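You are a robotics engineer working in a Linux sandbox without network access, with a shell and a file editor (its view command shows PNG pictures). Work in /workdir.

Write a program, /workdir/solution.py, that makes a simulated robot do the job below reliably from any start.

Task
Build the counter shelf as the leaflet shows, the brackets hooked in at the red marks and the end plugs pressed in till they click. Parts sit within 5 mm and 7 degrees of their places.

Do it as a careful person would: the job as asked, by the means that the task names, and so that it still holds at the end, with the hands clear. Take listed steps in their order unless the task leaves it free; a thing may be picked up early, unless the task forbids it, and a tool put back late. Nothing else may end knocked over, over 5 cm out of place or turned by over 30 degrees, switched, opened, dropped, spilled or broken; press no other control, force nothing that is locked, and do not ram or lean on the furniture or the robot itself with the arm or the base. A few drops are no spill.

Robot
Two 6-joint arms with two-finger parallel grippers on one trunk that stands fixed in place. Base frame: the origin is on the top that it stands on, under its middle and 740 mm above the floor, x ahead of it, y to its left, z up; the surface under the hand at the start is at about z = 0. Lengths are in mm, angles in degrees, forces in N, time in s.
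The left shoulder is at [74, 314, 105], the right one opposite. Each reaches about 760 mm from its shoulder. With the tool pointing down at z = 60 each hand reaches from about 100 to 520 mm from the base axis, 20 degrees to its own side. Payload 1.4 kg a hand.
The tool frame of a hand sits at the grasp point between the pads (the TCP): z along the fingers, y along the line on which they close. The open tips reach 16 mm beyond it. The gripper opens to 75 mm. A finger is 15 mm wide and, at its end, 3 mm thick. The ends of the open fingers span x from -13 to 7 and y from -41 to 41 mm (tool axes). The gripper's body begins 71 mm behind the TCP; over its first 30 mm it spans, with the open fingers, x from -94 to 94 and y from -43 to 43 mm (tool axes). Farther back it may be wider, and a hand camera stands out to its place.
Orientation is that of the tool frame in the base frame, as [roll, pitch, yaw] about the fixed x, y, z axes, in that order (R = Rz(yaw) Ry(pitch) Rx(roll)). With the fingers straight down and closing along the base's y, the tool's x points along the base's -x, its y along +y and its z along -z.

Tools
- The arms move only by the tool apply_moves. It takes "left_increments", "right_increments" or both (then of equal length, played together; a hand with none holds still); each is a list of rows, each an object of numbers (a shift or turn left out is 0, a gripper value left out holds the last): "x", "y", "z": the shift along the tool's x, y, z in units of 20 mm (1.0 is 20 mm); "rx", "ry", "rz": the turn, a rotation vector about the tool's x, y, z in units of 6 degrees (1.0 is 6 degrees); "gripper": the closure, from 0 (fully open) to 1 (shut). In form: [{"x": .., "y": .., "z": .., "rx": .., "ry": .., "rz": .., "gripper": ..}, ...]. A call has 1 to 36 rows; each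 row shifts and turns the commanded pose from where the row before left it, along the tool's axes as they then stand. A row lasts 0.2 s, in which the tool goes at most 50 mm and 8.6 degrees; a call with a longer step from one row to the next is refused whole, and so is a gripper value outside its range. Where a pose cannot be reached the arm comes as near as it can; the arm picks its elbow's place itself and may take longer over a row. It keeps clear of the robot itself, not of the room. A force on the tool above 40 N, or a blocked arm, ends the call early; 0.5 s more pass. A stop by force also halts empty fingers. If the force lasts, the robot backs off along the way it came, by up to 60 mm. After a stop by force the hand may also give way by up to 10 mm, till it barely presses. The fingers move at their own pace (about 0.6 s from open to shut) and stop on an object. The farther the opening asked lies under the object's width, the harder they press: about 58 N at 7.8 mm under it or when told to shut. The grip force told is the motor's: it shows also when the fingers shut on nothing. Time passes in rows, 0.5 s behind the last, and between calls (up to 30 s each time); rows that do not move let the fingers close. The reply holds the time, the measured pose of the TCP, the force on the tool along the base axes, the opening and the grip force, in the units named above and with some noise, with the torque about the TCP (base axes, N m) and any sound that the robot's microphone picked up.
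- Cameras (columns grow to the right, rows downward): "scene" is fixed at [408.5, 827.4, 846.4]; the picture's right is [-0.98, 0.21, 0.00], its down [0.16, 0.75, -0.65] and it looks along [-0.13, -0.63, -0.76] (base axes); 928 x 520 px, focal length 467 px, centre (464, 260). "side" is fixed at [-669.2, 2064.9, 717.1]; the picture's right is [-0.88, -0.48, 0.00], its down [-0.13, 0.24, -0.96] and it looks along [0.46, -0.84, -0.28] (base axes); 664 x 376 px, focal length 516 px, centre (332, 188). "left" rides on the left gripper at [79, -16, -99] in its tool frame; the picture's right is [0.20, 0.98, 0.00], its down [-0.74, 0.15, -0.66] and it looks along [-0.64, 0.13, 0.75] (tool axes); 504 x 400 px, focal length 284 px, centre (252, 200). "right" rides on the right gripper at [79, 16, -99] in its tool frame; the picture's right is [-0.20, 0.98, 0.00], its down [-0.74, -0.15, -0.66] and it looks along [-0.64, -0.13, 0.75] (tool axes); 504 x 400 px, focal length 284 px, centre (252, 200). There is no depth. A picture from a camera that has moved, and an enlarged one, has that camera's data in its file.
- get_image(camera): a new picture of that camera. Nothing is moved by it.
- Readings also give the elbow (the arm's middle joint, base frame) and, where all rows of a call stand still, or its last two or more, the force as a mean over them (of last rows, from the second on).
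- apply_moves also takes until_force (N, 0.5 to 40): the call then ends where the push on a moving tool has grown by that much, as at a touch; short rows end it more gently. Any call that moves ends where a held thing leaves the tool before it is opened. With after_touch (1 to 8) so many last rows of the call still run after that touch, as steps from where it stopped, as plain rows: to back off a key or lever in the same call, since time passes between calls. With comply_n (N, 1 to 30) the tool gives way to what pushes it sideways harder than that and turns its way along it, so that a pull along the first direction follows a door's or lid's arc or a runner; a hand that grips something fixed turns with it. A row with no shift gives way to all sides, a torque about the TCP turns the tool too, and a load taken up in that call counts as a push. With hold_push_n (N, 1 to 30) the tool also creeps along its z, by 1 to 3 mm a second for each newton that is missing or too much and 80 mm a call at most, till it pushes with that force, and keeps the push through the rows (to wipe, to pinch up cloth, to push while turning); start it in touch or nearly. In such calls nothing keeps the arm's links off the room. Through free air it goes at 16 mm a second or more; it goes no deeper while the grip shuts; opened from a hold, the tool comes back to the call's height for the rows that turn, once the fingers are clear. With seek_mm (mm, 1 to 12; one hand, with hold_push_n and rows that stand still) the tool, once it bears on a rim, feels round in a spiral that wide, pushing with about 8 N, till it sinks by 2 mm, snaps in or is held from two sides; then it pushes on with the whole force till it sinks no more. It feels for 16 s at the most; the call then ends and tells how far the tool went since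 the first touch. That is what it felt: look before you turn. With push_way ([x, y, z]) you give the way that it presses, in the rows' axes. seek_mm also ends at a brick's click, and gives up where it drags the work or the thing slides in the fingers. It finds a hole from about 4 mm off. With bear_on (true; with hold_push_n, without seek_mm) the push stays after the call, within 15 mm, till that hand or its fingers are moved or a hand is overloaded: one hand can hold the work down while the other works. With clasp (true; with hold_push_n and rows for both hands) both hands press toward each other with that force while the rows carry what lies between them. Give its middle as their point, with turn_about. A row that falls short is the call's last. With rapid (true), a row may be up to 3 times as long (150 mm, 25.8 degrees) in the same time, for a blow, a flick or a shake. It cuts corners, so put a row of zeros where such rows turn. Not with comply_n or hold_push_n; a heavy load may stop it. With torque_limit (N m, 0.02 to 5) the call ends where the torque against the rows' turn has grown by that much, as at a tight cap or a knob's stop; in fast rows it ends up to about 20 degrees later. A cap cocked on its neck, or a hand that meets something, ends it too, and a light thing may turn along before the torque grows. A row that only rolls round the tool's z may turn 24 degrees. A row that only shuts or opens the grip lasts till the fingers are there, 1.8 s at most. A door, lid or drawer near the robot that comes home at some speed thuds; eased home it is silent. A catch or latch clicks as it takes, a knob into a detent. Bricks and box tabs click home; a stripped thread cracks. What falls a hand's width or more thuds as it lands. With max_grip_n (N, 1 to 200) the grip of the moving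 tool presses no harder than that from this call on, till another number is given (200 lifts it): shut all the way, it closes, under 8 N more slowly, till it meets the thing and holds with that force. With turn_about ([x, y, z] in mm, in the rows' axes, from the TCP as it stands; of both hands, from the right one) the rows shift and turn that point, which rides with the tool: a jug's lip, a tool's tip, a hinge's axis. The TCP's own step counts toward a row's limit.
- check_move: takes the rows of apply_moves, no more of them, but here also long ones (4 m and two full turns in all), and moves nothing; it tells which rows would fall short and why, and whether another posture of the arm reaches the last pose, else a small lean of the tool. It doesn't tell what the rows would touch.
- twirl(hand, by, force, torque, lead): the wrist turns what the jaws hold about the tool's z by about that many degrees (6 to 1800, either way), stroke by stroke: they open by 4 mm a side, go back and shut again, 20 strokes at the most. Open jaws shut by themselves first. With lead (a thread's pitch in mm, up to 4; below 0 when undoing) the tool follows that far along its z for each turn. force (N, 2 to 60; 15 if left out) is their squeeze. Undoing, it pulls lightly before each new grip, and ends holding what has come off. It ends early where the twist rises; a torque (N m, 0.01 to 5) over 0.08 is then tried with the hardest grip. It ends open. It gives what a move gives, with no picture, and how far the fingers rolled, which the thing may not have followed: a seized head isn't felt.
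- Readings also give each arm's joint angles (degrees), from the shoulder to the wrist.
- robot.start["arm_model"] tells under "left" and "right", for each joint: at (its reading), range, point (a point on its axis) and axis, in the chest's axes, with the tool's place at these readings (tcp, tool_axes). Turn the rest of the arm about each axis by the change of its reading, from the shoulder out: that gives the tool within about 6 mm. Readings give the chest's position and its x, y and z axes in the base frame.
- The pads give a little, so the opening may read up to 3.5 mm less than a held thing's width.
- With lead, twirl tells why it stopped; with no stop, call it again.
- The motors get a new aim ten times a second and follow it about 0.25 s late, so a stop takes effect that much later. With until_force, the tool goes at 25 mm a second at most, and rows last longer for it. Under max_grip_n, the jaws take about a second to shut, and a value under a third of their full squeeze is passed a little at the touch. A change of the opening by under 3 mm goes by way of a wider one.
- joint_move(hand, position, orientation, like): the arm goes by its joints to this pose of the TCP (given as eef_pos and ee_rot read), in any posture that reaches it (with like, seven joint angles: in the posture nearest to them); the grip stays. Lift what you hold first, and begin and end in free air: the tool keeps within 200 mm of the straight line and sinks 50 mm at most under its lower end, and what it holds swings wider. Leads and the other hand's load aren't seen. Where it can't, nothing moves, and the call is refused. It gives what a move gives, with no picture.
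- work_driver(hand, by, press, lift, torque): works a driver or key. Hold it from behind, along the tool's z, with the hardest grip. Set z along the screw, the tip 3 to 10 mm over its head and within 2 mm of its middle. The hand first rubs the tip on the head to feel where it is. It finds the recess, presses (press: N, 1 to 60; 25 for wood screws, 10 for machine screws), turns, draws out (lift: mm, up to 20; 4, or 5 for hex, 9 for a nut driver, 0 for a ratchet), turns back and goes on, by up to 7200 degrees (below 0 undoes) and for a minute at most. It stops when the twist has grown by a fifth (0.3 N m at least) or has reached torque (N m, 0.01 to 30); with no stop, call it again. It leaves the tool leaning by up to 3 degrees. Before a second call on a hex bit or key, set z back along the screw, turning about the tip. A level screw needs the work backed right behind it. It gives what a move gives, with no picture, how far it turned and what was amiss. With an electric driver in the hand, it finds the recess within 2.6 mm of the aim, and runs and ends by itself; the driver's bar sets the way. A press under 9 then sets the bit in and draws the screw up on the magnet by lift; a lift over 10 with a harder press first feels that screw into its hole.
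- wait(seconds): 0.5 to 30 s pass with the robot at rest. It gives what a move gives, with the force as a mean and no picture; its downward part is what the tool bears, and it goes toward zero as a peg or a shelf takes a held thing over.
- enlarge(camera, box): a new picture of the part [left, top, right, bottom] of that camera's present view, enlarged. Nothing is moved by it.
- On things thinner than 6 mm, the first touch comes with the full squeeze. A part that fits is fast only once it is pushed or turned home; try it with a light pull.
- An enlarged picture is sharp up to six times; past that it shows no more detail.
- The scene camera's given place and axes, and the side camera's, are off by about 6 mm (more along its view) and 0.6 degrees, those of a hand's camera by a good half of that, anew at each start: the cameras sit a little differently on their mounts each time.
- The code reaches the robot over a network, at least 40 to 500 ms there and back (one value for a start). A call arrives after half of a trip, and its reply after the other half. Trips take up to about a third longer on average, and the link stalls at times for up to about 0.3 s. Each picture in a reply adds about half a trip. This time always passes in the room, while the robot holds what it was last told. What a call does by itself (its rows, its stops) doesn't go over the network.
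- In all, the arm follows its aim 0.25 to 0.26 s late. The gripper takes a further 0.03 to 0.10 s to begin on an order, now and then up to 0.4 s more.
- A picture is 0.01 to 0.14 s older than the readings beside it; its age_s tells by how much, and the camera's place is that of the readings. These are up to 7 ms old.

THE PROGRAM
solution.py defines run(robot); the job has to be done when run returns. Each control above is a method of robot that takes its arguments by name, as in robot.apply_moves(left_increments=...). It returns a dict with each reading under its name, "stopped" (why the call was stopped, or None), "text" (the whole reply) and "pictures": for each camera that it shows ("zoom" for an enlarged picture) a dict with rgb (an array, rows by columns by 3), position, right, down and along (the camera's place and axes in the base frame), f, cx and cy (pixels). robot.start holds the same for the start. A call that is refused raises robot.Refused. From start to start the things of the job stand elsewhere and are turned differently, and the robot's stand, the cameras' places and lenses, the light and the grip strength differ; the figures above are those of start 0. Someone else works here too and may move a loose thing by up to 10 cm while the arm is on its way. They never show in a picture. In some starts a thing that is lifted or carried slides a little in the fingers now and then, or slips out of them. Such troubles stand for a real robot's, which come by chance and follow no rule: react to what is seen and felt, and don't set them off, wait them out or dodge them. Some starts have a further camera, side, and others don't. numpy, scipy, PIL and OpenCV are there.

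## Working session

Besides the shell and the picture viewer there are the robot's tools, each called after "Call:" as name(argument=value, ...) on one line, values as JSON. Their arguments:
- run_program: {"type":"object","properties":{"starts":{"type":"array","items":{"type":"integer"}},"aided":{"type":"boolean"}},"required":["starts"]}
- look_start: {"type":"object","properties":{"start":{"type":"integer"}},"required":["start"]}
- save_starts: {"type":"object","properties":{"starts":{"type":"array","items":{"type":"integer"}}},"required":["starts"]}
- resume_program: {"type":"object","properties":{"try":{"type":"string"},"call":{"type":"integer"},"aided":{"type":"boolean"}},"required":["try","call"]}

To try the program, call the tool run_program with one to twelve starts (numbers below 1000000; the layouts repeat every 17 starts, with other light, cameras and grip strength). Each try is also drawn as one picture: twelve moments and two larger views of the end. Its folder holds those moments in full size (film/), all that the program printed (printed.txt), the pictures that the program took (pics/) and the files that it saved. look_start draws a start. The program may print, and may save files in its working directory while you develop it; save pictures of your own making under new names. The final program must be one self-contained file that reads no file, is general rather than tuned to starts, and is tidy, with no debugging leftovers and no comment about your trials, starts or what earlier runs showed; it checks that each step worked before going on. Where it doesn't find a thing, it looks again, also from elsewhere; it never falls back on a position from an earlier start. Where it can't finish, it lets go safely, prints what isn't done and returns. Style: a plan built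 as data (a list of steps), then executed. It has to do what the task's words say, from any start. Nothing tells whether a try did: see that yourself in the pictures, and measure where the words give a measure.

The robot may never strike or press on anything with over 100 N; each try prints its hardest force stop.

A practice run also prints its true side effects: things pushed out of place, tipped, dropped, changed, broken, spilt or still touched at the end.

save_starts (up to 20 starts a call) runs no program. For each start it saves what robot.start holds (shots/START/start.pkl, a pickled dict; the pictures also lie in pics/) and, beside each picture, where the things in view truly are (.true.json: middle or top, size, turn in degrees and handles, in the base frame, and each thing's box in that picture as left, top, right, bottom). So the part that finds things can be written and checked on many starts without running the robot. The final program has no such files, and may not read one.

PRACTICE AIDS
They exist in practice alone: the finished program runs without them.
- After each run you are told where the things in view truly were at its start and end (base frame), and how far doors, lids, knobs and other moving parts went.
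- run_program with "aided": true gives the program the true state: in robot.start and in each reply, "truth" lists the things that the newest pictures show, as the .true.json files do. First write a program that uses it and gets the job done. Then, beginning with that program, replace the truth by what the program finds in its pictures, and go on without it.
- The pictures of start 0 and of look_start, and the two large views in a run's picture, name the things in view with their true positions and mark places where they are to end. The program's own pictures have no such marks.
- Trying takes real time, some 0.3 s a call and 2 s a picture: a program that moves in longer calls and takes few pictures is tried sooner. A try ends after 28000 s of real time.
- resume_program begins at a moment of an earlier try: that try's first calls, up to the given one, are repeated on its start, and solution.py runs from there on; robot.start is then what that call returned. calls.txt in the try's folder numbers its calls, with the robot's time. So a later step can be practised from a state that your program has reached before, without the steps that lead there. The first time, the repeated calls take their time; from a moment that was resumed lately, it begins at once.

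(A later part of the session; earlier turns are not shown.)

View /workdir/runs/034_start151/film.png

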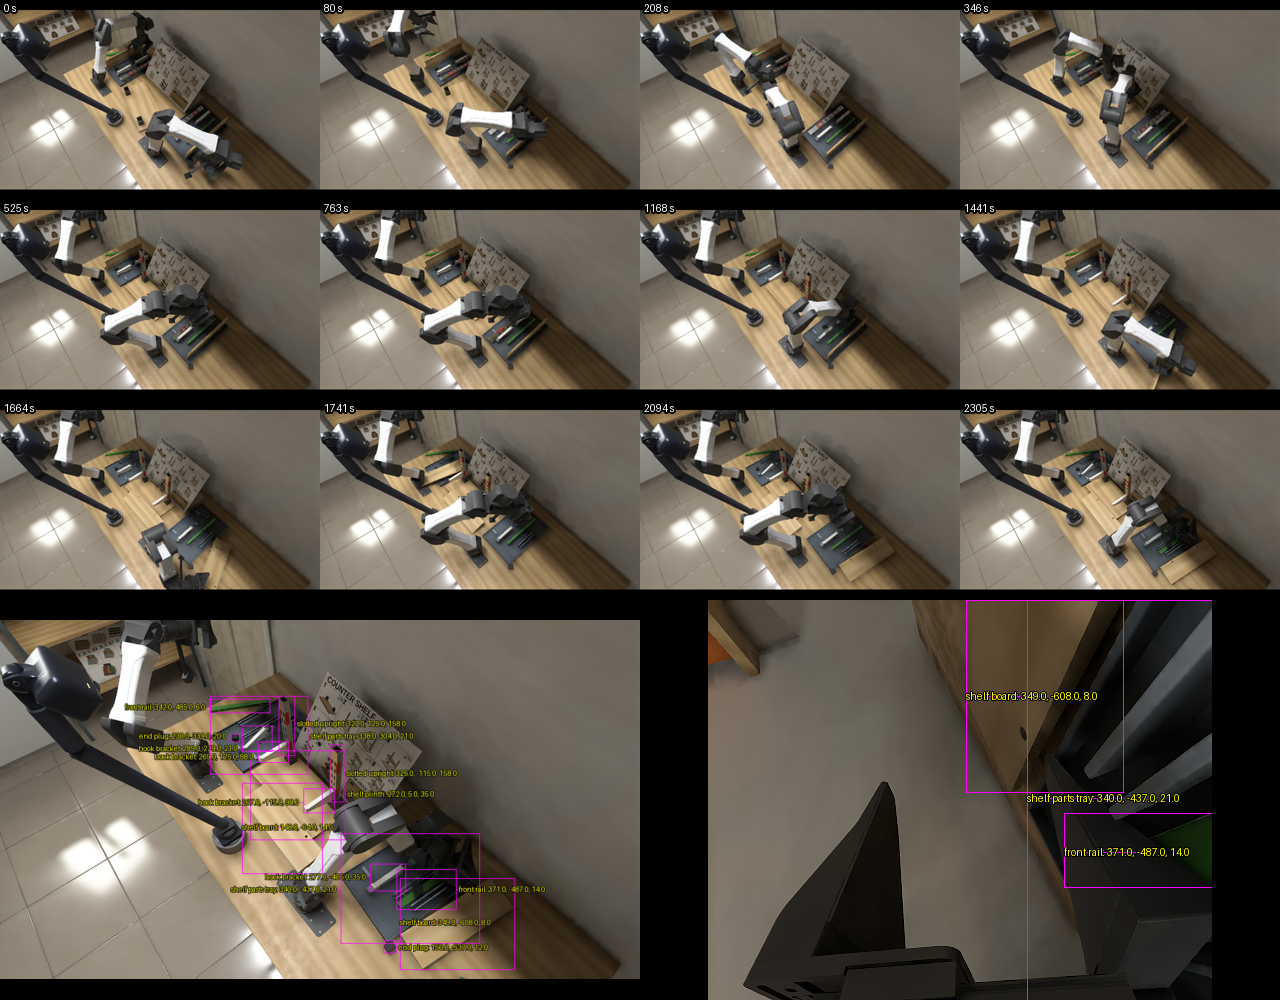

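```bash
cd /workdir; awk '$1>=1394 && $1<=1570' runs/034_start151/log.txt | grep -v "  mv \|  pic" | cut -c1-170 | head -70; for s in 142 146 152; do echo "## $s"; grep "=====\|SURVEY\|COMPARE\|why\|drag\|Error\|STOPPED" runs/034_start$s/log.txt | cut -c1-130; done
```

```text
 1394 c648 CHECKPOINT 5 cpu 240.86
 1394 c648 ===== lower board 0
 1394 c648 [333.4 389.5 54.5] 20.13 0.13 ['left']
 1394 c648 [336.2 -453.8 55.4] 20.13 0.13 ['right']
 1394 c648 [333.4 389.5 54.5] 20.12 0.12 ['left']
 1394 c648 [336.2 -453.8 55.4] 20.11 0.11 ['right']
 1394 c648 [333.4 389.5 54.5] 20.12 0.12 ['left']
 1394 c648 [336.2 -453.8 55.4] 20.13 0.13 ['right']
 1394 c648 leg right [-1.0 -29.9 4.6] [0.2 1.0 0.0] [-1.0 0.2 0.0] 9.20 0.84 18.00 0.00
 1401 c652 pre [-0.7 -2.1 35.3 0.1 -0.7 0.0]
 1408 c655 pre [-2.1 -1.5 1.0 0.2 0.2 -0.3]
 1414 c657 at [0.9 1.5 -1.1 -0.0 -0.2 0.2]
 1416 c658 gap 8.60 9.20
 1421 c660 lift [-1.8 1.8 1.3 0.4 0.4 -0.1]
 1421 c661 slid [0.0 -1.1 -0.1 -0.3 -0.0 0.2]
 1429 c664 slid [0.0 0.1 -0.0 0.2 -0.0 -0.4]
 1441 c668 down [2.1 0.1 0.1 0.3 -0.3 0.0]
 1447 c671 back 34.00 [-0.2 0.5 0.9 0.4 0.2 -0.4]
 1447 c672 FAILED <prog.Body object at 0x7ff630a329f0>
 1447 c672    why Lost ['board'] ['fit_part', 'fetch']
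 1460 c680 ===== lower board 1
 1485 c689 turns [62.1 61.2 54.9 56.1]
 1485 c689 tally 0.74 59.71 204.40
 1485 c689 try board [259.3 -579.8 17.7] [-0.0 0.1 -1.0] 111.89 0.74 3
 1485 c689 turns [16.3 16.1 11.7 13.0]
 1485 c689 tally 0.63 12.78 189.59
 1485 c689 try board [309.9 -560.6 7.0] [-0.0 -0.1 1.0] -68.14 0.51 3
 1485 c689 turns [30.3 30.0 22.2 22.1]
 1485 c689 tally 0.73 28.12 153.22
 1485 c689 try board [209.7 -600.3 4.9] [0.0 0.1 1.0] 111.46 0.69 2
 1485 c689 turns [-27.4 -26.4 -35.6 -36.5]
 1485 c689 tally 0.23 -26.38 180.29
 1485 c689 try board [228.6 -525.0 52.3] [-0.1 -0.9 -0.3] -78.84 0.16 0
 1485 c689 turns [-14.1 -13.8 -16.4 -16.8]
 1485 c689 tally 0.43 -12.80 144.60
 1485 c689 try board [304.6 -666.6 7.9] [-0.0 -0.0 1.0] -68.70 0.24 1
 1485 c689 turns [-14.3 -14.4 -23.4 -23.5]
 1485 c689 tally 0.26 -14.48 118.95
 1485 c689 try board [170.6 -548.3 53.0] [0.0 1.0 -0.3] 100.96 0.22 0
 1485 c689 turns [-10.1 -9.8 -6.4 -6.6]
 1485 c689 tally 0.24 -6.36 107.41
 1485 c689 try board [61.3 -649.3 13.6] [-0.0 0.0 -1.0] 107.37 0.09 0
 1485 c689 turns [-14.6 -14.4 -21.5 -21.3]
 1485 c689 tally 0.44 -13.85 98.19
 1485 c689 try board [92.1 -540.8 18.8] [0.0 0.1 1.0] 111.59 0.20 2
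 1485 c689 turns [-59.1 -59.1 -60.0 -59.9]
 1485 c689 tally 0.01 -59.06 172.11
 1485 c689 try board [336.8 -455.0 55.4] [-0.0 1.0 0.0] -175.78 -0.16 0
 1485 c689 turns [11.8 11.7 7.6 7.8]
 1485 c689 tally 0.66 10.64 193.87
 1485 c689 try board [309.7 -559.3 11.1] [-0.0 -0.1 1.0] -67.80 0.49 3
 1485 c689 turns [29.9 29.5 21.8 21.7]
 1485 c689 tally 0.73 28.64 154.42
 1485 c689 try board [209.5 -600.2 4.9] [0.0 0.1 1.0] 111.47 0.69 2
 1485 c689 turns [12.4 12.1 3.9 3.5]
 1485 c689 tally 0.55 14.69 158.96
 1485 c689 try board [190.0 -608.5 4.2] [0.0 0.1 1.0] 111.44 0.55 2
 1485 c689 turns [56.3 56.1 45.3 45.9]
 1485 c689 tally 0.69 58.21 205.24
 1485 c689 try board [259.7 -580.8 9.6] [-0.0 0.1 -1.0] 111.37 0.69 3
 1485 c689 turns [61.7 60.8 54.6 55.7]
 1485 c689 SURVEY rounds 2 missing [] cpu 9.60
 1501 c691 [333.3 389.5 54.6] 20.14 0.14 ['left']
 1501 c691 [259.3 -579.8 17.9] 22.05 2.05 ['right']
 1501 c691 [333.3 389.5 54.6] 20.15 0.15 ['left']
 1501 c691 [259.3 -579.8 17.9] 22.03 2.03 ['right']
 1501 c691 [333.3 389.5 54.6] 20.14 0.14 ['left']
 1501 c691 [259.3 -579.8 17.9] 22.05 2.05 ['right']
 1501 c691 leg left [1.0 -39.9 4.6] [-0.2 1.0 0.0] [1.0 0.2 0.0] 9.20 0.83 18.00 0.00
 1508 c695 pre [0.6 1.9 18.9 -0.4 -0.3 0.3]
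## 142
   24 c16 ===== plinth 0
  120 c43 SURVEY rounds 5 missing [] cpu 82.07
  120 c43 COMPARE lef5/0 upr5/0 boa6/0 rig5/0 upr5/0 boa5/1 lea6/0 pli4/0 bra5/0 bra4/0 rai5/1 rai6/1 bra4/66 bra5/0 plu5/1 plu5/2
  407 c180 ===== left upright 0
  483 c245 ===== right upright 0
  562 c308 ===== lower left bracket 0
  583 c323 ===== lower left bracket 1
  689 c428 ===== lower right bracket 0
  758 c493 ===== lower board 0
  905 c595 ===== lower rail 0
  972 c658 ===== upper left bracket 0
 1162 c815    why Failed [''] ['fit_part', 'run']
 1163 c819 ===== upper left bracket 1
 1264 c929    why Failed [''] ['fit_part', 'run']
 1265 c933 ===== upper left bracket 2
 1345 c1024    why Failed [''] ['fit_part', 'run']
 1346 c1028 ===== upper left bracket 3
 1474 c1125 ===== upper right bracket 0
 1474 c1125 drag left [0.7 0.0 -0.7] [605.4 398.8 5.0] [-0.0 -0.0 -4.0] [-6.8 -14.5 0.0]
 1499 c1137    why Lost ['bracket'] ['fit_part', 'fetch']
 1507 c1145 ===== upper right bracket 1
 1520 c1153 SURVEY rounds 2 missing [] cpu 10.26
 1539 c1157 drag left [0.4 0.2 -0.9] [607.1 399.9 6.8] [0.0 0.0 -4.0] [-15.5 -4.1 0.0]
 1566 c1171    why Lost ['bracket'] ['fit_part', 'fetch']
 1574 c1179 ===== upper right bracket 2
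 1589 c1187 SURVEY rounds 2 missing [] cpu 9.50
 1771 c1307 ===== upper board 0
 1913 c1408 ===== upper rail 0
 2021 c1496 ===== left plug 0
 2048 c1513 STOPPED apply_moves stopped in row 14 (right hand): the held thing left the tool; the commanded pose is now the measur
 2048 c1513    why Lost ['plug'] ['fit_part', 'fetch', 'take', 'put_down', 'approach', 'go', 'play', 'play', 'send', 'call']
 2058 c1523 ===== left plug 1
 2179 c1568 SURVEY rounds 10 missing ['plug'] cpu 96.26
 2277 c1612 STOPPED apply_moves stopped in row 14 (left hand): the held thing left the tool; the commanded pose is now the measure
 2277 c1612    why Lost ['plug'] ['fit_part', 'run', 'approach', 'go', 'play', 'play', 'send', 'call']
 2286 c1622 ===== left plug 2
 2300 c1629    why TimeoutError [''] ['<genexpr>', 'do_step', 'do_step', 'complete', 'complete', 'look_from_near', 'send_camera', 
TimeoutError: cap
TimeoutError: cap
## 146
   20 c14 ===== plinth 0
  297 c95 SURVEY rounds 9 missing [] cpu 197.84
  297 c95 COMPARE lef9/1 upr10/1 boa7/1 rig10/0 upr11/2 boa10/1 lea0/0 pli15/1 rai6/2 rai10/0 bra9/1 plu9/1 bra138/160 bra8/3 plu1
  387 c127 STOPPED apply_moves stopped in row 11 (right hand): the force on the tool passed its limit at 44 N (the readings are fr
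  387 c127    why Failed [''] ['set_plinth', 'carry', 'reach_for', 'hover', 'glide', 'play', 'play']
  410 c144 ===== plinth 1
  497 c193 ===== left upright 0
  576 c251 ===== right upright 0
  669 c315 ===== lower left bracket 0
  698 c330 ===== lower left bracket 1
  806 c409 ===== lower right bracket 0
  968 c532 ===== lower board 0
 1050 c583    why Lost ['board'] ['fit_part', 'fetch', 'take', 'hand_over', 'grip', 'shut_on']
 1060 c591 ===== lower board 1
 1143 c641 ===== lower board 2
 1223 c701 ===== lower rail 0
 1248 c716 ===== lower rail 1
 1306 c773 ===== upper left bracket 0
 1385 c818 ===== upper left bracket 1
 1497 c905 ===== upper right bracket 0
 1524 c922    why Lost ['bracket'] ['fit_part', 'fetch', 'take', 'pick', 'grip', 'shut_on']
 1531 c930 ===== upper right bracket 1
 1585 c953 SURVEY rounds 4 missing [] cpu 40.85
 1759 c1050 ===== upper board 0
 1856 c1123 ===== upper rail 0
 1984 c1224 ===== left plug 0
 1995 c1230    why Lost ['plug'] ['fit_part', 'fetch', 'take', 'pick', 'reach_for']
 2002 c1236 ===== left plug 1
 2013 c1244 SURVEY rounds 2 missing [] cpu 8.07
 2213 c1356 ===== right plug 0
 2300 c1401    why TimeoutError [''] ['<genexpr>', 'do_step', 'do_step', 'fit_part', 'fetch', 'take', 'pick', 'reach_for', 'hover'
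TimeoutError: cap
TimeoutError: cap
## 152
   25 c16 ===== plinth 0
   51 c29 SURVEY rounds 3 missing [] cpu 29.84
   51 c29 COMPARE lef5/0 upr5/0 boa5/0 rig5/0 upr4/0 boa5/0 lea7/0 pli4/0 rai4/1 rai5/1 bra4/0 bra5/1 bra4/1 bra5/1 plu3/0 plu5/1
  161 c74 ===== left upright 0
  249 c140 ===== right upright 0
  329 c198 ===== lower left bracket 0
  411 c267 ===== lower right bracket 0
  492 c329 ===== lower board 0
  599 c409 ===== lower rail 0
  667 c465 ===== upper left bracket 0
  748 c534 ===== upper right bracket 0
  825 c598 ===== upper board 0
  905 c658 ===== upper rail 0
  972 c711 ===== left plug 0
 1117 c810 ===== right plug 0
 1182 c845    why Lost ['plug'] ['fit_part', 'fetch', 'take', 'pick', 'reach_for']
 1194 c852 ===== right plug 1
 1210 c860 SURVEY rounds 2 missing [] cpu 9.07
 1235 c866    why Lost ['plug'] ['fit_part', 'fetch', 'take', 'pick', 'reach_for']
 1244 c872 ===== right plug 2
 1273 c888 SURVEY rounds 3 missing [] cpu 24.97
 1345 c918    why Lost ['plug'] ['fit_part', 'fetch', 'take', 'pick', 'reach_for']
 1357 c925 ===== right plug 3
 1372 c933 SURVEY rounds 2 missing [] cpu 11.09
 1411 c950 ===== right plug 4
 1448 c967    why Lost ['plug'] ['fit_part', 'fetch', 'take', 'pick', 'reach_for']
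 1460 c974 ===== right plug 5
 1470 c982 SURVEY rounds 2 missing [] cpu 9.94
 1546 c1014    why Lost ['plug'] ['fit_part', 'fetch', 'take', 'pick', 'reach_for']
 1556 c1020 ===== right plug 6
 1569 c1028 SURVEY rounds 2 missing [] cpu 6.96
 1644 c1061    why Lost ['plug'] ['fit_part', 'fetch', 'take', 'pick', 'reach_for']
 1654 c1067 ===== right plug 7
 1666 c1075 SURVEY rounds 2 missing [] cpu 7.41
 1736 c1106    why Lost ['plug'] ['fit_part', 'fetch', 'take', 'pick', 'reach_for']
 1745 c1112 ===== right plug 8
 1757 c1120 SURVEY rounds 2 missing [] cpu 9.54
 1833 c1154    why Lost ['plug'] ['fit_part', 'fetch', 'take', 'pick', 'reach_for']
 1844 c1161 ===== right plug 9
 1855 c1169 SURVEY rounds 2 missing [] cpu 8.64
 1926 c1200    why Lost ['plug'] ['fit_part', 'fetch', 'take', 'pick', 'reach_for']
 1935 c1206 ===== right plug 10
 1961 c1221 SURVEY rounds 3 missing [] cpu 17.47
 2040 c1259    why Barred [''] ['fit_part', 'fetch', 'take', 'pick', 'reach_for', 'approach', 'go', 'play', 'play']
 2042 c1263 ===== right plug 11
 2108 c1297    why Lost ['plug'] ['fit_part', 'fetch', 'take', 'pick', 'reach_for']
 2118 c1303 ===== right plug 12
 2128 c1311 SURVEY rounds 2 missing [] cpu 9.57
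 2172 c1329 ===== right plug 13
 2208 c1346    why Lost ['plug'] ['fit_part', 'fetch', 'take', 'pick', 'reach_for']
 2217 c1352 ===== right plug 14
 2255 c1372 SURVEY rounds 3 missing [] cpu 21.00
 2301 c1388    why TimeoutError [''] ['<genexpr>', 'do_step', 'do_step', 'fit_part', 'fetch', 'take', 'pick', 'reach_for', 'hover'
TimeoutError: cap
TimeoutError: cap
```

```bash
cd /workdir; cat src/h_grasps.py
```

```text
# ---------------------------------------------------------------------------
# Grasps: how a part can be held, and which holds suit a place
# ---------------------------------------------------------------------------

SPARE, BACK, LIFT = 18.0, 34.0, 40.0    # the extra opening, and how far the hand stands off and lifts
ASIDE = 20.0                            # the cost of having to lay a part down somehow and start afresh
# pose: the tool in the part's frame; firmness: up to 1; rough: whether the part settles between the pads as it will;
# entry: the tool before the fingers shut; gape: more opening, for a finger that slides in under the part
Grasp = collections.namedtuple("Grasp", "pose width firmness rough entry gape", defaults=[1, False, None, 0])


def flush_grasps(kind):
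    """The holds with both pads flat on the part."""
    shape = SHAPES[kind]
    pad = grid(range(-29, 8, 2), 1, range(-15, 16, 2))
    pad = pad[TIPS[1].depth(pad) < 0]
    body = np.vstack([shell(PALM), grouped(np.array([[79, 0, -100, 30.0], [-44, 0, -120, 35]]))])
    for axis, width, points in PARTS[kind].grips:
        closing, across = np.eye(3)[axis], np.eye(3)[(axis + 1) % 3]
        G = np.array([frame(point, rot(angle * closing) @ across, flip * closing) @ shift(z=-6)
                      for point in points for angle in range(0, 360, 5 if shape.radius < 30 else 10) for flip in (1, -1)])
        fingers = np.vstack([moved(shift(y=s * (width / 2 + 1.5)), shell(TIPS[s]))[0] for s in (-1, 1)])
        for T in G[(clearance(body, G, shape.planes) > 6) & (clearance(fingers, G, shape.planes) > 0.5)]:
            spots = [apply(T, pad * (1, s * (width / 2 - 0.7), 1)) for s in (-1, 1)]
            spots = min((p[shape.depth(p) < 0] for p in spots), key=len)
            if len(spots) >= 12:
                lever = norm(np.cross(spots.mean(0) - shape.centre, closing))
                yield T, width, min(1, len(spots) / 80) ** 0.5 - lever * PARTS[kind].weight / 400, False, T, 0


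def pinches(kind, up):
    """Rough holds from above on a part that lies flat."""
    for (axis, width, middle, height), flip, twist, lean, rock in itertools.product(
            PARTS[kind].flats, (1, -1), (0, -10, 10), range(-45, 46, 15), range(-24, 25, 8)):
        T = frame(middle, -up, rot(twist * up) @ np.multiply(flip, axis)) @ turn(x=rock) @ turn(y=lean) @ shift(z=-12)
        lowest = (apply(T, grid((-7, 7), (-width / 2 - SPARE / 2 - 3, width / 2 + SPARE / 2 + 3), 16)) @ up).min()
        overlap = height * np.cos(np.radians(rock)) - 1 - width * np.sin(np.radians(abs(rock)))
        if overlap > 4.5 and up @ (middle - SHAPES[kind].centre) > -1:
            T = shift(*up * (up @ middle + 4 - height / 2 - lowest)) @ T
            yield T, width, overlap / 12 - 0.7 - (abs(lean) + 2 * abs(twist) + width) / 150, True, T, 0


def scoops(up):
    """Rough holds on a board that lies flat: one finger slides in under a long edge, and lifts it on shutting."""
    for x, side, swing, pitch, flip in itertools.product(range(-72, 73, 18), (1, -1), range(-36, 37, 12), (14, 19, 25, 32), (1, -1)):
        edge, inward = np.array([x, 48 * side, BOARD / 2]), rot(swing * up) @ (0, -side, 0)
        steep = frame(edge - up * (BOARD / 2 + 0.6) - inward * (4 + abs(swing) / 8), inward - np.tan(np.radians(pitch)) * up, flip * up)
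        firmness = -0.1 - abs(x) / 200 - abs(swing) / 100
        yield frame(edge, inward, flip * up) @ shift(z=-5), BOARD, firmness, True, steep @ shift(y=37.5 * flip, z=-16), 75


@functools.cache
def grasps(kind, up=None):
    """The holds on a kind of part, as arrays; with the rough ones if it lies flat with this direction of its own up."""
    rough = [*pinches(kind, np.array(up)), *(scoops(np.array(up)) if kind == "board" else ())] if up else []
    return Grasp(*map(np.array, zip(*flush_grasps(kind), *rough)))


def flat_side(part):
    """The direction of its own that a part has up if it lies flat, else None."""
    thin = np.ptp(part.shape.corners, axis=0).argmin()
    return tuple(np.sign(part.pose[2, thin]) * np.eye(3)[thin]) if abs(part.pose[2, thin]) > 0.85 and part.parent is None else None


def holds_on(part):
    return grasps(part.name, flat_side(part) if part.name in ("bracket", "board", "rail") else None)


def some(holds, index):
    return Grasp(*(values[index] for values in holds))


def ease(arm, holds, stations, blockers):
    """For each hold, how easy the hardest station is, from 0 (impossible) to 1.

    A station is (the part's pose, the extra opening, how far the hand stands back).
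    """
    q = np.array([arm.posture(T @ holds.pose @ shift(z=-back)) for T, _, back in stations])
    slack = arm.leeway(q).min(0)
    room = np.where(slack > 2.5, 25.0, 0)
    for postures, (_, spare, back) in zip(q, stations):
        for width in np.unique(holds.width):
            part = np.nonzero((room > 1) & (holds.width == width))[0]
            if len(part):
                here = arm.room(postures[part], blockers, min(75, width + spare))
                room[part] = np.minimum(room[part], here - (2 if back == BACK else 0))
    easy = 0.65 * np.minimum(1, np.sqrt(abs(room) / 12)) + 0.35 * np.minimum(1, slack / 14)
    return np.where(room > 1, easy * np.minimum(1, slack / 8), 0)


def stretch(arm, tools):
    """What it costs to have the hand far out, or close to the other shoulder."""
    out = norm(tools[..., :2, 3] - arm.shoulder[:2, 3])
    near = norm(tools[..., :3, 3] - 166 * tools[..., :3, 2] - arm.other.shoulder[:3, 3])
    return np.clip((out - 480) / 100, 0, 1.5) + np.clip((290 - near) / 80, 0, 2)


def grip_stations(T, spare=SPARE):
    return [(T, spare, back) for back in (0, BACK / 2, BACK)]


def way_in(kind, place):
    """The part's poses on its way to its place."""
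    return [place @ shift(*offset) for offset, _, _ in PARTS[kind].way]


def lift_stations(T, spare=SPARE):
    return grip_stations(T, spare) + [(T, 0, 0), (shift(z=LIFT) @ T, 0, 0)]


def pick_ease(arm, holds, part, give=0):
    """For each hold: how easy it is to take, the tool's pose for that in the part's frame, and the extra opening.

    In a tight place the fingers open less, or come askew and let the part turn as they shut; give: the mm by which
    they may brush a tray.
    """
    trays = [b for b in arm.world.things if b.name in TRAYS]
    blockers = np.vstack([arm.world.blockers(arm, [part, *trays, *arm.other.bodies]), solids(trays) + (0, 0, 0, give)])
    best, entries, spares = np.zeros(len(holds.pose)), holds.entry.copy(), np.full(len(holds.pose), SPARE)
    hinges = unit(np.cross(part.pose[2, :3], holds.pose[:, :3, 1]))
    for tilt, spare in ((0, SPARE), (0, 11), (0, 7), (10, 14), (-10, 14), (20, 16), (-20, 16), (30, SPARE), (-30, SPARE)):
        if best.max() < 0.6 and (not tilt or PARTS[part.name].weight < 1):
            poses = spun(holds.entry, np.c_[0 * hinges, tilt * hinges], np.zeros(3))
            easy = ease(arm, holds._replace(pose=poses, width=holds.width + holds.gape), lift_stations(part.pose, spare), blockers)
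            easy *= (1 - abs(tilt) / 50 - (SPARE - spare) ** 2 / 300) * ~(holds.rough & bool(tilt))
            better = easy > best
            best[better], entries[better], spares[better] = easy[better], poses[better], spare
    return best, entries, spares + holds.gape


def place_ease(arm, holds, kind, place, without=()):
    """For each of the part's equal turns, and each hold."""
    blockers = arm.world.blockers(arm, [*without, *arm.other.bodies])
    places = [place @ turn(z=angle) for angle in PARTS[kind].turns]
    return np.array([ease(arm, holds, [(W, 0, 0) for W in way_in(kind, T)] + grip_stations(T), blockers) for T in places]) * ~holds.rough


def cost_of(easy):
    return np.where(easy > 0, 1 - easy, np.inf)


def cheapest(costs, count):
    """The indices of a varied lot of low costs."""
    order = np.argsort(costs + 0.35 * RANDOM.random(len(costs)))
    return order[np.isfinite(costs[order])][:count]


class Meetings:
    """Ways to pass a part from hand to hand in the air."""

    def __init__(self, world, part, holds):
        self.world, self.part, self.holds = world, part, holds
        self.blockers = solids([world.table, world.room, world.guard] + [b for b in world.things if b is not part])
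        T = frame(RANDOM.uniform((120, -220, 170), (400, 220, 440), (5000, 3)), *RANDOM.standard_normal((2, 5000, 3)))
        T = T @ shift(*-part.centre)
        self.places = T[clearance(shell(part.shape), T, self.blockers, 60) > 55][:2000]

    def reach(self, arm, index):
        return np.array([arm.leeway(arm.posture(self.places @ G)) for G in self.holds.pose[index]])

    def rate(self, arm, own, others):
        """For the arm's holds against the other arm's: how well the two go together, from 0 to 1."""
        holds, common = self.holds, (self.reach(arm, own) > 10) * 1.0 @ (self.reach(arm.other, others) > 10).T
        room = np.zeros(common.shape)
        for row, k in enumerate(own):
            hand = solids(arm.hand_at(holds.pose[k], holds.width[k] + SPARE) + arm.hand_at(holds.pose[k], holds.width[k])[2:])
            for width in np.unique(holds.width[others]):
                alike = (common[row] > 1) & (holds.width[others] == width)
                balls, G = arm.other.hand_balls(width + SPARE), holds.pose[others[alike]]
                room[row, alike] = clearance(balls, G, hand)
        return np.where(room > 7, 0.7 * np.sqrt(abs(room) / 25) + 0.3 * np.minimum(1, common / 25), 0)

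    def place(self, arm, own, other):
        """Where the part can be while the arm and the other one have these holds, or None."""
        pair, holds = ((arm, own), (arm.other, other)), self.holds
        slack = np.minimum(*(self.reach(a, [k])[0] for a, k in pair))
        for T in self.places[cheapest(cost_of((slack > 7) * np.minimum(slack / 25, 1)) + self.places[:, 2, 3] / 500, 25)]:
            postures = [a.posture(np.array([T @ holds.pose[k] @ shift(z=-b) for b in (0, BACK / 2, BACK, BACK + 15)])) for a, k in pair]
            if all(a.leeway(q).min() > 4 and a.room(q, self.blockers, holds.width[k] + SPARE).min() > 22
                   and a.apart(q, a.other.ghost(p[0], holds.width[j]), holds.width[k] + SPARE).min() > 6
                   and a.room(q, solids([Body("part", self.part.shape, T)]), hand=False).min() > 15
                   for (a, k), (_, j), q, p in zip(pair, pair[::-1], postures, postures[::-1])):
                return T


# A leg of a part's journey: the arm takes it with a grasp, where it lies (at is None), from the other hand, or after
# it has been put down; entry and spare: the tool's pose and the extra opening before the fingers shut
Leg = collections.namedtuple("Leg", "arm grasp entry spare at rests", defaults=[SPARE, None, False])
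# taking: the cost of the first leg alone; place: where the part goes, in the turn that suits; None to set it aside
Trip = collections.namedtuple("Trip", "cost taking part legs place", defaults=[(), None])


class Journey:
    """Finds the best way to bring a part to a place: directly, by putting it down once, or from hand to hand."""

    def __init__(self, world, part, place):
        self.world, self.part, self.place = world, part, place
        holds, holder = holds_on(part), world.holder(part)
        if holder:
            own = (inv(part.local), holder.gap + 0.5, 1, holder.rough, inv(part.local), 0)
            holds = Grasp(*(np.concatenate([[value], rest]) for value, rest in zip(own, holds)))
        self.holds, self.starts, self.ends, self.turns, self.entries = holds, {}, {}, {}, {}
        for arm in world.arms:
            if holder:
                self.starts[arm] = cost_of((np.arange(len(holds.pose)) == 0) * (arm is holder))
                self.entries[arm] = holds.pose, 0 * holds.width + SPARE
            else:
                taking, entries, spares = pick_ease(arm, holds, part, np.clip(world.setbacks - 2, 0, 4))
                askew = norm(rotvec(np.linalg.solve(entries, holds.pose)))
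                eyes = (part.pose @ entries @ shift(z=-BACK) @ arm.camera.local)[:, :3, 3]
                blind = hidden(part.middle, eyes, screens([b for b in world.things if b is not part]))
                self.starts[arm] = cost_of(taking) + self.drawbacks(arm, part.pose) + askew / 25 + 15 * blind / part.shape.radius
                self.entries[arm] = entries, spares
            turns = np.array(PARTS[part.name].turns)
            costs = 1.5 * cost_of(place_ease(arm, holds, part.name, place, [part])) + [self.drawbacks(arm, place @ turn(z=a)) for a in turns]
            self.ends[arm], self.turns[arm] = costs.min(0), turns[costs.argmin(0)]

    def drawbacks(self, arm, T):
        """What each hold costs on the part at a pose; more if it is like one with which this step went wrong."""
        holds, mishaps = self.holds, [leg.grasp.pose for leg in self.world.mishaps if leg.arm is arm]
        blame = sum(0.2 + 0.7 * np.exp(-(abs(holds.pose - G) * (1, 1, 1, 0.02)).sum((1, 2)) ** 2) for G in mishaps)
        return 0.7 * (1 - holds.firmness) + stretch(arm, T @ holds.pose) + blame + 0.08 * RANDOM.random(len(holds.pose))

    def meetings(self):
        return Meetings(self.world, self.part, self.holds)

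    def direct(self, arm):
        cost = self.starts[arm] + self.ends[arm]
        yield cost.min(), [(arm, cost.argmin())]

    def by_table(self, arm):
        """Only a plug stands well on the table."""
        first = cheapest(self.starts[arm], 12)
        if self.part.name != "plug" or not len(first):
            return
        places = np.array([shift(x, y, 10) @ turn(z=a) for x, y, a in RANDOM.uniform((120, -500, 0), (420, 550, 360), (800, 3))])
        others = solids([self.world.room] + [b for b in self.world.things if b is not self.part])
        places = places[(clearance(shell(self.part.shape), places, others, 30) > 28) & (self.world.beyond(places[:, :3, 3]) < -60)]

        def there(hand, index, costs):
            holds = some(self.holds, np.tile(index, len(places)))
            holds = holds._replace(pose=np.repeat(places, len(index), 0) @ holds.pose)
            easy = ease(hand, holds, lift_stations(np.eye(4)), self.world.blockers(hand, [self.part, *hand.other.bodies]))
            return (cost_of(easy) + stretch(hand, holds.pose)).reshape(len(places), -1) + costs[index]

        before = there(arm, first, self.starts[arm])
        for taker in self.world.arms:
            last = cheapest(self.ends[taker] + cost_of(self.holds.pose[:, 2, 2] < -0.55), 16)
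            if len(last):
                after = there(taker, last, self.ends[taker])
                k = (before.min(1) + after.min(1)).argmin()
                yield before[k].min() + after[k].min() + 0.3, [(arm, first[before[k].argmin()]), (taker, last[after[k].argmin()], places[k], True)]

    def across(self, arm):
        first, last = cheapest(self.starts[arm], 30), cheapest(self.ends[arm.other], 50)
        if len(first) and len(last):
            cost = self.starts[arm][first, None] + self.ends[arm.other][last] + cost_of(self.meetings.rate(arm, first, last)) + 1
            for i, j in zip(*np.unravel_index(cheapest(cost.ravel(), 12), cost.shape)):
                at = self.meetings.place(arm, first[i], last[j])
                if at is not None:
                    yield cost[i, j], [(arm, first[i]), (arm.other, last[j], at)]
                    return

    def there_and_back(self, arm):
        first, last = cheapest(self.starts[arm], 20), cheapest(self.ends[arm], 20)
        if len(first) and len(last):
            weakness = 0.5 * (1 - self.holds.firmness) + cost_of(~self.holds.rough)
            middle = cheapest(0.6 * weakness, 200)
            before, after = (cost_of(self.meetings.rate(arm, own, middle)) + costs[own, None]
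                             for own, costs in ((first, self.starts[arm]), (last, self.ends[arm])))
            cost = before.min(0) + after.min(0) + weakness[middle] + 2
            for m in cheapest(cost, 12):
                i, j = first[before[:, m].argmin()], last[after[:, m].argmin()]
                at = [self.meetings.place(arm, k, middle[m]) for k in (i, j)]
                if at[0] is not None and at[1] is not None:
                    yield cost[m], [(arm, i), (arm.other, middle[m], at[0]), (arm, j, at[1])]
                    return

    def aside(self, arm):
        yield self.starts[arm].min() + ASIDE, [(arm, self.starts[arm].argmin())]

    def best(self):
        """The cheapest trip; its cost is infinite if there is none."""
        cost, legs = np.inf, None
        for way, enough in ((self.direct, 1.4), (self.by_table, 1.8), (self.across, 2.9), (self.there_and_back, ASIDE), (self.aside, np.inf)):
            cost, legs = min([(cost, legs)] + [found for arm in self.world.arms for found in way(arm)], key=lambda f: f[0])
            if cost < enough:
                (arm, k), *later = legs
                taking, plan = self.starts[arm][k], [Leg(arm, some(self.holds, k), *(values[k] for values in self.entries[arm]))]
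                for arm, k, *rest in later:
                    plan.append(Leg(arm, some(self.holds, k), self.holds.pose[k], SPARE, *rest))
                return Trip(cost, taking, self.part, plan, self.place @ turn(z=self.turns[arm][k]) if cost < ASIDE else None)
        return Trip(cost, cost, self.part)


class Drags:
    """Ways to bring a part that lies in a bad place into the open with shut fingertips, set on its top or behind it."""

    def __init__(self, world, part):
        self.world, self.part = world, part
        self.blockers = {arm: world.blockers(arm, [part, *arm.other.bodies]) for arm in world.arms}
        things = [b for b in world.things if b is not part]
        others = solids([world.room, world.guard, *(arm.links[0] for arm in world.arms), *things])
        ways = np.arange(0, 261, 4)[:, None, None] * np.array([turn(z=angle)[:3, 0] for angle in range(0, 360, 5)])
        room = clearance(shell(part.shape), shifts(ways + (0, 0, 2.5)) @ part.pose, others, 30.0).reshape(ways.shape[:2])
        free = (np.minimum.accumulate(room) > min(room[0, 0], 1) - 1.5) & (norm(ways) > 15)
        outside = world.beyond(apply(part.pose, part.shape.corners) + ways[:, :, None]).max(2)
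        free &= outside <= max(0, outside[0, 0])
        index = cheapest(-room[free] / 120, 50)
        self.ways = ways[free][index]
        self.ends = shifts(self.ways) @ part.pose
        if len(index) and apply(part.pose, part.shape.corners)[:, 2].max() > np.ptp(part.shape.corners, axis=0).min() + 12:
            low = [b for b in things if apply(b.pose, b.shape.corners)[:, 2].min() < part.middle[2]]
            self.ends = settled(part.shape, self.ends, [b for b in low if b.name != "upright"] + [world.plates])
        self.costs = np.minimum([self.pick_cost(T) for T in self.ends], 4) + norm(self.ways) / 800 - room[free][index] / 300

    def pick_cost(self, T):
        """What it would cost to take the part at a pose."""
        holds, costs = holds_on(Body(self.part.name, self.part.shape, T)), []
        weakness = 0.7 * (1 - holds.firmness) + norm(rotvec(np.linalg.solve(holds.entry, holds.pose))) / 25
        for arm in self.world.arms:
            within = (arm.leeway(arm.posture(T @ holds.entry)) > 3) & ((T @ holds.entry)[:, 2, 2] < 0.2)
            index = np.concatenate([cheapest(cost_of(within & (holds.rough == rough)) + 0.2 * weakness, 40) for rough in (False, True)])
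            if len(index):
                tools = Grasp(T @ holds.entry[index], (holds.width + holds.gape)[index])
                easy = ease(arm, tools, lift_stations(np.eye(4)), self.blockers[arm])
                costs += list(cost_of(easy) + stretch(arm, tools.pose) + weakness[index])
        return min(costs, default=np.inf)

    def touches(self, way, count=600):
        """Poses of the tool that would move the part along a way, the push at each, and what they cost."""
        shape, T, ahead = self.part.shape, self.part.pose, unit(way)
        points, normals = apply(T, shape.skin), shape.skin_normal @ T[:3, :3].T
        levers, behind = points - apply(T, shape.skin.mean(0)), normals @ ahead < -0.65
        top = (normals[:, 2] > 0.6) & (normals @ ahead < 0.75) & ~behind
        costs = abs(np.cross(levers, ahead)[:, 2]) / 20 + np.where(top, abs(levers @ ahead - 0.3 * (levers @ ahead).max()) / 25 + 0.3, 0)
        k = RANDOM.choice(np.concatenate([cheapest(cost_of(kind) + costs, 12) for kind in (top, behind)]), count)
        spots = points[k] - np.outer(behind[k], 11 * ahead + (0, 0, 3))
        tools = frame(spots, RANDOM.normal((0, 0, -1), (0.5, 0.5, 0), (count, 3)), RANDOM.standard_normal((count, 3))) @ shift(z=-16)
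        room = [clearance(self.world.arms[0].hand_balls(0), tools @ shift(z=-back), solids([self.part])) for back in (5, 15, BACK)]
        return tools, -4 * normals[k] * top[k, None], costs[k] + cost_of(np.min(room, 0) > 0) + tools[:, 2, 2]

    def best(self, below):
        """The arm, its tool in the part's frame, its push, the way and the part's pose after it, for the drag that leaves the
        cheapest pick; or None."""
        for k in cheapest(np.where(self.costs < below, 3 * self.costs, np.inf), 12):
            way, (tools, pushes, costs) = self.ways[k], self.touches(self.ways[k])
            stations = [(shift(*share * way), 0, back) for share, back in ((0, BACK), (0, 0), (0.33, 0), (0.67, 0), (1, 0), (1, BACK))]
            costs = costs + [cost_of(ease(arm, Grasp(tools, 0 * pushes[:, 0]), stations, self.blockers[arm])) + stretch(arm, tools)
                             for arm in self.world.arms]
            if costs.min() < np.inf:
                side, j = np.unravel_index(costs.argmin(), costs.shape)
                return self.world.arms[side], inv(self.part.pose) @ tools[j], pushes[j], way, self.ends[k]
```

```bash
cd /workdir; export OMP_NUM_THREADS=1; cat dev/off.py; cat src/c_parts.py | sed -n 60,122p; cat src/j_plinth.py
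```

```text
# offline: exec this, then W,built=ck('024_start7',0)
import os;os.makedirs('/tmp/off',exist_ok=True);os.chdir('/tmp/off')
exec(open('/workdir/dev/h.py').read())
sys.path.insert(0,'/workdir/dev');from fake import Fake
def ck(run,k):
    R=Fake(int(run.split('start')[1])%17);W,built=restore(f'/workdir/runs/{run}/ck_{k}.pkl',Proxy(R))
    for a in W.arms: R.T[a.name]=a.shoulder@a.command;R.gap[a.name]=a.gap
    return W,built
def setq(a,q):
    a.linkage.angles=q-a.linkage.errors;a.linkage.displace(a.linkage.errors,0)
def hold(W,a,part,G,gap):
    part.parent=a.hand;part.local=inv(G);a.held=part;a.gap=gap;a.shut=True
    for f,s in zip(a.fingers,(-1,1)): f.local=shift(y=s*gap/2)
def blind(W):
    P=prog;R=W.robot.r
    P.World.digest=lambda s,e,v,wanted=(),**k:list(wanted);P.Fitting.miss=lambda s,k:np.zeros(3)
    def so(leg,part,f=P.shut_on): R.w=float(leg.grasp.width);f(leg,part)
    P.shut_on=so;P.View.__init__=lambda s,p,c:(P.Lens.__init__(s,p,c),setattr(s,'rgb',np.zeros((2,2,3))))[0]
def quiet(on=False): prog.note=(lambda *a:print(*map(fmt,a))) if on else (lambda *a:None)


def tray_shape(side):
    """Its y runs away from the robot; side is 1 for the left tray and -1 for the right one."""
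    boxes = [box(110, 170, (0, 8))]
    for s in (-1, 1):
        boxes += [box((107 * s, 110 * s), 170, (8, 15)), box(107, (167 * s, 170 * s), (8, 15)),
                  box((25 + 3.6 * s, 25 + 7.4 * s), (-80, 120), (8, 18)), box((-95, -61), (95 * s, 105 * s), (8, 18)),
                  box((78 + 5.5 * s, 78 + 9.3 * s), 60, (8, 30))]
        boxes += [box((-25 + 7.2 * s, -25 + 11 * s), (y - 53, y - 23), (8, 28)) for y in (0, 155)]
    boxes += [box((-34, -16), (y - 136, y - 124), (8, 41)) for y in (0, 155)]
    return Shape([(corners * (-side, 1, 1), GREY, 0.7) for corners in boxes])


def leaflet_shape():
    return Shape([(prism((-210, 210), [(-96.5, 0), (96.5, 0), (39, 265), (37, 265)]), GREY, 0)])


SHAPES = {"plinth": plinth_shape(), "upright": upright_shape(), "bracket": bracket_shape(), "board": board_shape(),
          "rail": rail_shape(), "plug": plug_shape(), "left tray": tray_shape(1), "right tray": tray_shape(-1),
          "leaflet": leaflet_shape()}


def flips(height, turns=(0, 180)):
    """The half turns that leave a part of this height in much the same space."""
    return [shift(z=height / 2) @ turn(x=x) @ turn(z=z) @ shift(z=-height / 2) for x in (0, 180) for z in turns]


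FLIPS = {"board": flips(BOARD), "upright": flips(280), "rail": flips(20, [0])}
TRAYS = ("left tray", "right tray")
FIXTURES = ("plinth", *TRAYS, "leaflet")


def grid(*ranges):
    return np.array(list(itertools.product(*map(np.atleast_1d, ranges))), float)


# weight: N; grips: (axis to close along, width, points for the pads); flats: (way to close along, width, middle, height) for
# pinching it where it lies flat; turns: about z, those that leave it the same; keys: the points that must line up, to
# within slack; way: its offsets from its place, from free air on, each with the push (N) at its end and how near to it
# the keys must come; caught: from this near to its place it would drag the shelf along if pulled out
Part = collections.namedtuple("Part", "weight grips flats turns keys slack way caught", defaults=[(), (0,), None, None, None, 0])
PARTS = {
    "plinth": Part(7, [(axis, width, grid((-SOCKET_X, SOCKET_X), SOCKET_Y, 52)) for axis, width in ((0, 37), (1, 30.7))]),
    "upright": Part(2.2, [(0, 26.2, grid(0, 0, range(80, 221, 20))), (1, 20, grid(0, 0, range(80, 221, 35)))], (), (0,),
                    grid((-13, 13), 0, (0, 30)), (1.5, 1.5, 7),
                    [((0, 0, 62), 0, 0), ((0, 0, 38), (0, 0, -0.5), 8), ((0, 0, 0), (0, 0, -4), 3.5)], 36),
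    "bracket": Part(0.7, [(0, 13.6, grid(0, range(-96, -5, 10), (-6, -13))), (2, 48, grid((-7, 0, 7), (-7, -4), -24))],
                    [((0, 0.17, 0.98), 52.3 + 0.362 * y, (0, y, -26.2 - 0.181 * y), 13.6) for y in range(-90, -19, 10)], (0,),
                    grid(0, 9, (-8, -40)), (0.7, 3, 1.8),
                    [((0, -15, 9), 0, 0), ((0, 0, 9), (0, 1, 0), 4), ((0, 0, 0), (0, 0.5, -4), 3)]),
    "board": Part(1.8, [(2, BOARD, np.vstack([grid(range(-75, 76, 25), (-34, -24, 24, 34), 4.6), grid((-145, 145), (-34, -15, 10), 4.6)]))],
                  (), (0,), grid((-120, 120), (-48, 48), 0), (2.5, 3, 5),
                  [((0, -7, 17), 0, 0), ((0, 0, 15), (0, 1.3, 0), 7), ((0, 0, 0), (0, 1.2, -2.5), 3.8)]),
    "rail": Part(0.5, [(1, 12, grid(range(-60, 61, 20), 0, (12, 15))), (2, 20, grid(range(-50, 51, 25), (-7, 0, 7), 10))],
                 [((0, 0, 1), 20, (x, 0, 10), 12) for x in (-55, 0, 55)], (0, 180),
                 grid((-PEG_X, PEG_X), 0, -8), (1.3, 1.3, 3.5),
                 [((0, 0, 14), 0, 0), ((0, 0, 0), (0, 0, -3), 2.5)]),
    "plug": Part(0.1, [(0, 25.8, grid(0, (-3, 0, 3), (9, 12, 15))), (1, 19.8, grid((-4, 0, 4), 0, (9, 12, 15))),
                       (0, 19, grid(0, 0, -13)), (1, 13, grid(0, 0, -13))], (), (0, 180),
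                 grid((-8, 8), 0, -10), (1.1, 1.1, 3),
                 [((0, 0, 15), 0, 0), ((0, 0, 2), (0, 0, -2), 3)]),
}
# ---------------------------------------------------------------------------
# The plinth: both hands carry it by its sockets to where the arms can build on it
# ---------------------------------------------------------------------------

class Carriage:
    """Plans on a lattice of the plinth's places (x, y, z, yaw), and carries it."""

    AXES = (np.arange(140, 331, 6), np.arange(-192, 229, 12), np.array([0, 30, 50, 74]), np.arange(-180, 180, 7.5))

    def __init__(self, world, plinth):
        self.world, self.plinth, self.places = world, plinth, grid(*self.AXES)
        self.holds = some(grasps("plinth"), grasps("plinth").pose[:, 2, 2] < -0.8)
        self.room, self.spare = self.clearances().ravel(), max(8, 14 - 2 * world.setbacks)
        nodes = np.arange(len(self.places)).reshape([len(axis) for axis in self.AXES])
        _, y, z, yaw = self.places.T
        crowding = np.cos(np.radians(yaw)) * (y + SOCKET_Y * np.cos(np.radians(yaw)))    # the sockets in line, and off to one side
        self.toll = 1 + (z / 35) ** 3 + (crowding / 70) ** 2 + 0.2 * np.maximum(0, 14 - self.room) ** 2 + 300 * np.maximum(0, 4 - self.room)
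        raised = nodes[:, :, 1:]
        steps = [(raised[:-1], raised[1:], 6), (raised[:, :-1], raised[:, 1:], 12), (nodes[:, :, :-1], raised, 20),
                 (raised, np.roll(raised, 1, 3), 20)]
        steps = np.hstack([[a.ravel(), b.ravel(), np.full(a.size, length)] for a, b, length in steps])
        self.steps = steps[:, self.room[steps[:2]].min(0) > -8]
        self.goal = (self.strain(self.places) + 12 * np.maximum(0, 7 - self.room)).argmin()

    def clearances(self):
        """How far the plinth stays from other things, all over the lattice."""
        xs, ys, zs, yaws = self.AXES
        others = [self.world.room, *(b for b in self.world.things if b is not self.plinth), *(arm.links[0] for arm in self.world.arms)]
        cells = grid(range(-60, 541, 3), range(-405, 442, 3), 0, 1).astype(np.float32)
        underside = grid(np.linspace(-170, 170, 24), np.linspace(-85, 85, 12), 0)
        pieces = [p for p in solids(others).astype(np.float32) if (p @ cells[::23].T).max(0).min() < 60]
        room = np.empty([len(axis) for axis in self.AXES], np.float32)
        for k, z in enumerate(zs):
            cells[:, 2] = z + 1
            distance = functools.reduce(np.minimum, ((planes @ cells.T).max(0) for planes in pieces))
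            for j, yaw in enumerate(yaws):
                u, v = ((grid(xs, ys)[:, None] + apply(turn(z=yaw), underside)[:, :2] + (61.5, 406.5)) // 3).astype(int).T
                room[:, :, k, j] = distance.reshape(201, -1)[u, v].min(0).reshape(len(xs), -1)
        return room

    def now(self):
        return np.r_[self.plinth.pose[:2, 3], 0, heading(self.plinth.pose)]

    def strain(self, places):
        """How far places are from the one that suits the arms best: facing the robot, well ahead, near its middle."""
        trays = np.mean([b.middle for b in self.world.things if "tray" in b.name], 0)
        x, y, z, yaw = np.transpose(places)
        ahead = abs(x - min(trays[0] - 60, 325)) + 1.5 * np.maximum(0, 272 - x)
        return ahead + 0.25 * abs(y - trays[1] + np.clip(trays[1], -45, 45)) + 3 * abs(wrap(yaw + 90)) + 99 * z

    def paths_from(self, start):
        """The cost of getting from a place to each node, and a function that gives the plinth's poses on the way there."""
        a, b, length = self.steps
        toll = self.toll + 2 * np.sin(self.places @ RANDOM.normal(0, (0.01, 0.01, 0, 0.03))) ** 2 * (self.world.setbacks > 0)
        away = self.places - start
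        costs, previous = dijkstra(coo_matrix((length * (toll[a] + toll[b]), (a, b)), shape=2 * toll.shape), False,
                                   norm(np.c_[away[:, :3], 3 * wrap(away[:, 3])]).argmin(), True)

        def path(*nodes):
            while previous[nodes[0]] >= 0:
                nodes = (previous[nodes[0]], *nodes)
            places = np.vstack([start, start + (0, 0, 25, 0), self.places[list(nodes[1:])]])
            places[:, 3] = np.unwrap(places[:, 3], period=360)
            places = np.repeat(places, 2, 0)
            for _ in range(3):
                places[1:-1] = (places[:-2] + places[1:-1] + places[2:]) / 3
            return np.array([level(*p) for p in places])

        return costs + cost_of(abs(wrap(away[:, 3])) < 120), path

    def pairs(self, path):
        """For the left hand's holds against the right one's: how well the two serve all along a path."""
        left, right = arms = self.world.arms
        holds, poses = self.holds, path[np.linspace(0, len(path) - 1, 4 + len(path) // 8).astype(int)]
        stations = [(T, 0, 0) for T in poses[1:-1]] + grip_stations(poses[0], self.spare) + grip_stations(poses[-1], self.spare)
        easy = [ease(arm, holds, stations, self.world.blockers(arm, [self.plinth, *arm.other.bodies])) for arm in arms]
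        value = np.outer(*easy) * (np.outer(holds.pose[:, 0, 3], holds.pose[:, 0, 3]) < 0)
        for T in poses:
            p, q = (arm.posture(T @ holds.pose) for arm in arms)
            for j in np.nonzero(value.any(0))[0]:
                i, ghost = np.nonzero(value[:, j])[0], right.ghost(q[j], 55)
                value[i, j] *= left.apart(p[i], ghost, 55) > max(3, 15 - 2 * self.world.setbacks)
        return value

    def plan(self):
        """The next carry, as a path and a grasp for each arm: to the goal, or else to a stop where the hands change sockets."""
        places, (costs, path_to), (rests, path_back) = self.places, self.paths_from(self.now()), self.paths_from(self.places[self.goal])
        end = self.goal
        if costs[end] == np.inf or not self.pairs(path_to(end)).any():
            nodes = np.nonzero((places[:, 2] == 0) & (self.room > 4) & (costs < np.inf) & (np.minimum(costs, rests) > 250))[0]
            nodes = nodes[cheapest(np.minimum(costs + rests, 3e4)[nodes] / 2e4 - np.minimum(self.room[nodes], 11) / 15, len(nodes))]
            nodes = nodes[np.sort(np.unique(places[nodes] // (30, 36, 1, 7.5), axis=0, return_index=True)[1])[:90]]
            worth = np.array([self.pairs(path_to(node)).max() for node in nodes]) * np.minimum(self.room[nodes], 11) / (3000 + costs[nodes])
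            onward = [self.pairs(path_back(node)).max() / (3000 + rests[node]) if w and rests[node] < np.inf else 0 for node, w in zip(nodes, worth)]
            if not worth.any():
                raise Failed("no way to carry the plinth")
            end = nodes[(worth * (onward if any(onward) else RANDOM.random(len(nodes)) / (30 + abs(wrap(places[nodes, 3] + 90))))).argmax()]
        value = self.pairs(path_to(end))
        best = np.unravel_index(cheapest(3 * cost_of(value.ravel()), 1)[0], value.shape)
        return path_to(end), {arm: some(self.holds, k) for arm, k in zip(self.world.arms, best)}

    def stands_well(self, carries):
        return self.strain(self.now()) < self.strain(self.places[self.goal]) + 22 + 8 * max(0, carries - 1)

    @staticmethod
    def between(holds):
        """The place on the table under the plinth as the hands hold it."""
        now, own = np.array([(complex(*arm.hand.pose[:2, 3]), complex(*grasp.pose[:2, 3])) for arm, grasp in holds.items()]).T
        angle = np.angle((now[0] - now[1]) / (own[0] - own[1]))
        middle = now.mean() - own.mean() * np.exp(1j * angle)
        return level(middle.real, middle.imag, 0, np.degrees(angle))

    def steer(self, T, holds, landing):
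        self.world.play({arm: arm.line(T @ grasp.pose, -arm.carrying * landing, strength=2, fade=6) for arm, grasp in holds.items()}, rapid=True)
        for arm, grasp in holds.items():
            note("carry", difference(arm.hand.pose, T @ grasp.pose), arm.force)
            arm.learn(T @ grasp.pose, 0 if landing else 0.7)

    def carry(self, path, holds):
        world, plinth = self.world, self.plinth
        for arm, grasp in holds.items():
            leg = Leg(arm, grasp, grasp.pose, self.spare)
            reach_for(leg, plinth)
            shut_on(leg, plinth)
        for arm in holds:
            arm.carrying = np.array([0, 0, PARTS["plinth"].weight / 2])
        try:
            world.play({arm: arm.led([arm.aim(q, arm.carrying) for q in arm.posture(path[path[:, 2, 3] > 14] @ grasp.pose)]) for arm, grasp in holds.items()})
            for _ in range(2):
                self.steer(shift(z=16) @ path[-1], holds, False)
            self.steer(shift(z=-2) @ path[-1], holds, True)
        except Failed:
            self.steer(shift(z=-2) @ self.between(holds), holds, True)
        finally:
            for arm in holds:
                arm.carrying = np.zeros(3)
            plinth.pose = self.between(holds)
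            world.belief.loosen(plinth, (4, 4, 1, 0.3, 0.3, 1.5), upright_axes(plinth), keep=0)
        for arm in holds:
            let_go(arm)
        for arm in holds:
            world.look(arm, [plinth])
        for arm in holds:
            park(arm)


def set_plinth(world, step, built):
    """Carries the plinth till it faces the robot and stands where the arms reach all of the shelf."""
    (plinth,) = world.find("plinth")
    carriage = Carriage(world, plinth)
    for carries in range(6):
        note("plinth", carriage.now(), "goal", carriage.places[carriage.goal])
        if carriage.stands_well(carries):
            built[step.name] = plinth
            return
        path, holds = carriage.plan()
        note("carry to", path[-1][:2, 3], heading(path[-1]), "z", path[:, 2, 3].max(), *[(g.pose[0, 3].round().item(), g.pose[:3, 2].round(1).tolist(), g.width.item()) for g in holds.values()])
        carriage.carry(path, holds)
```

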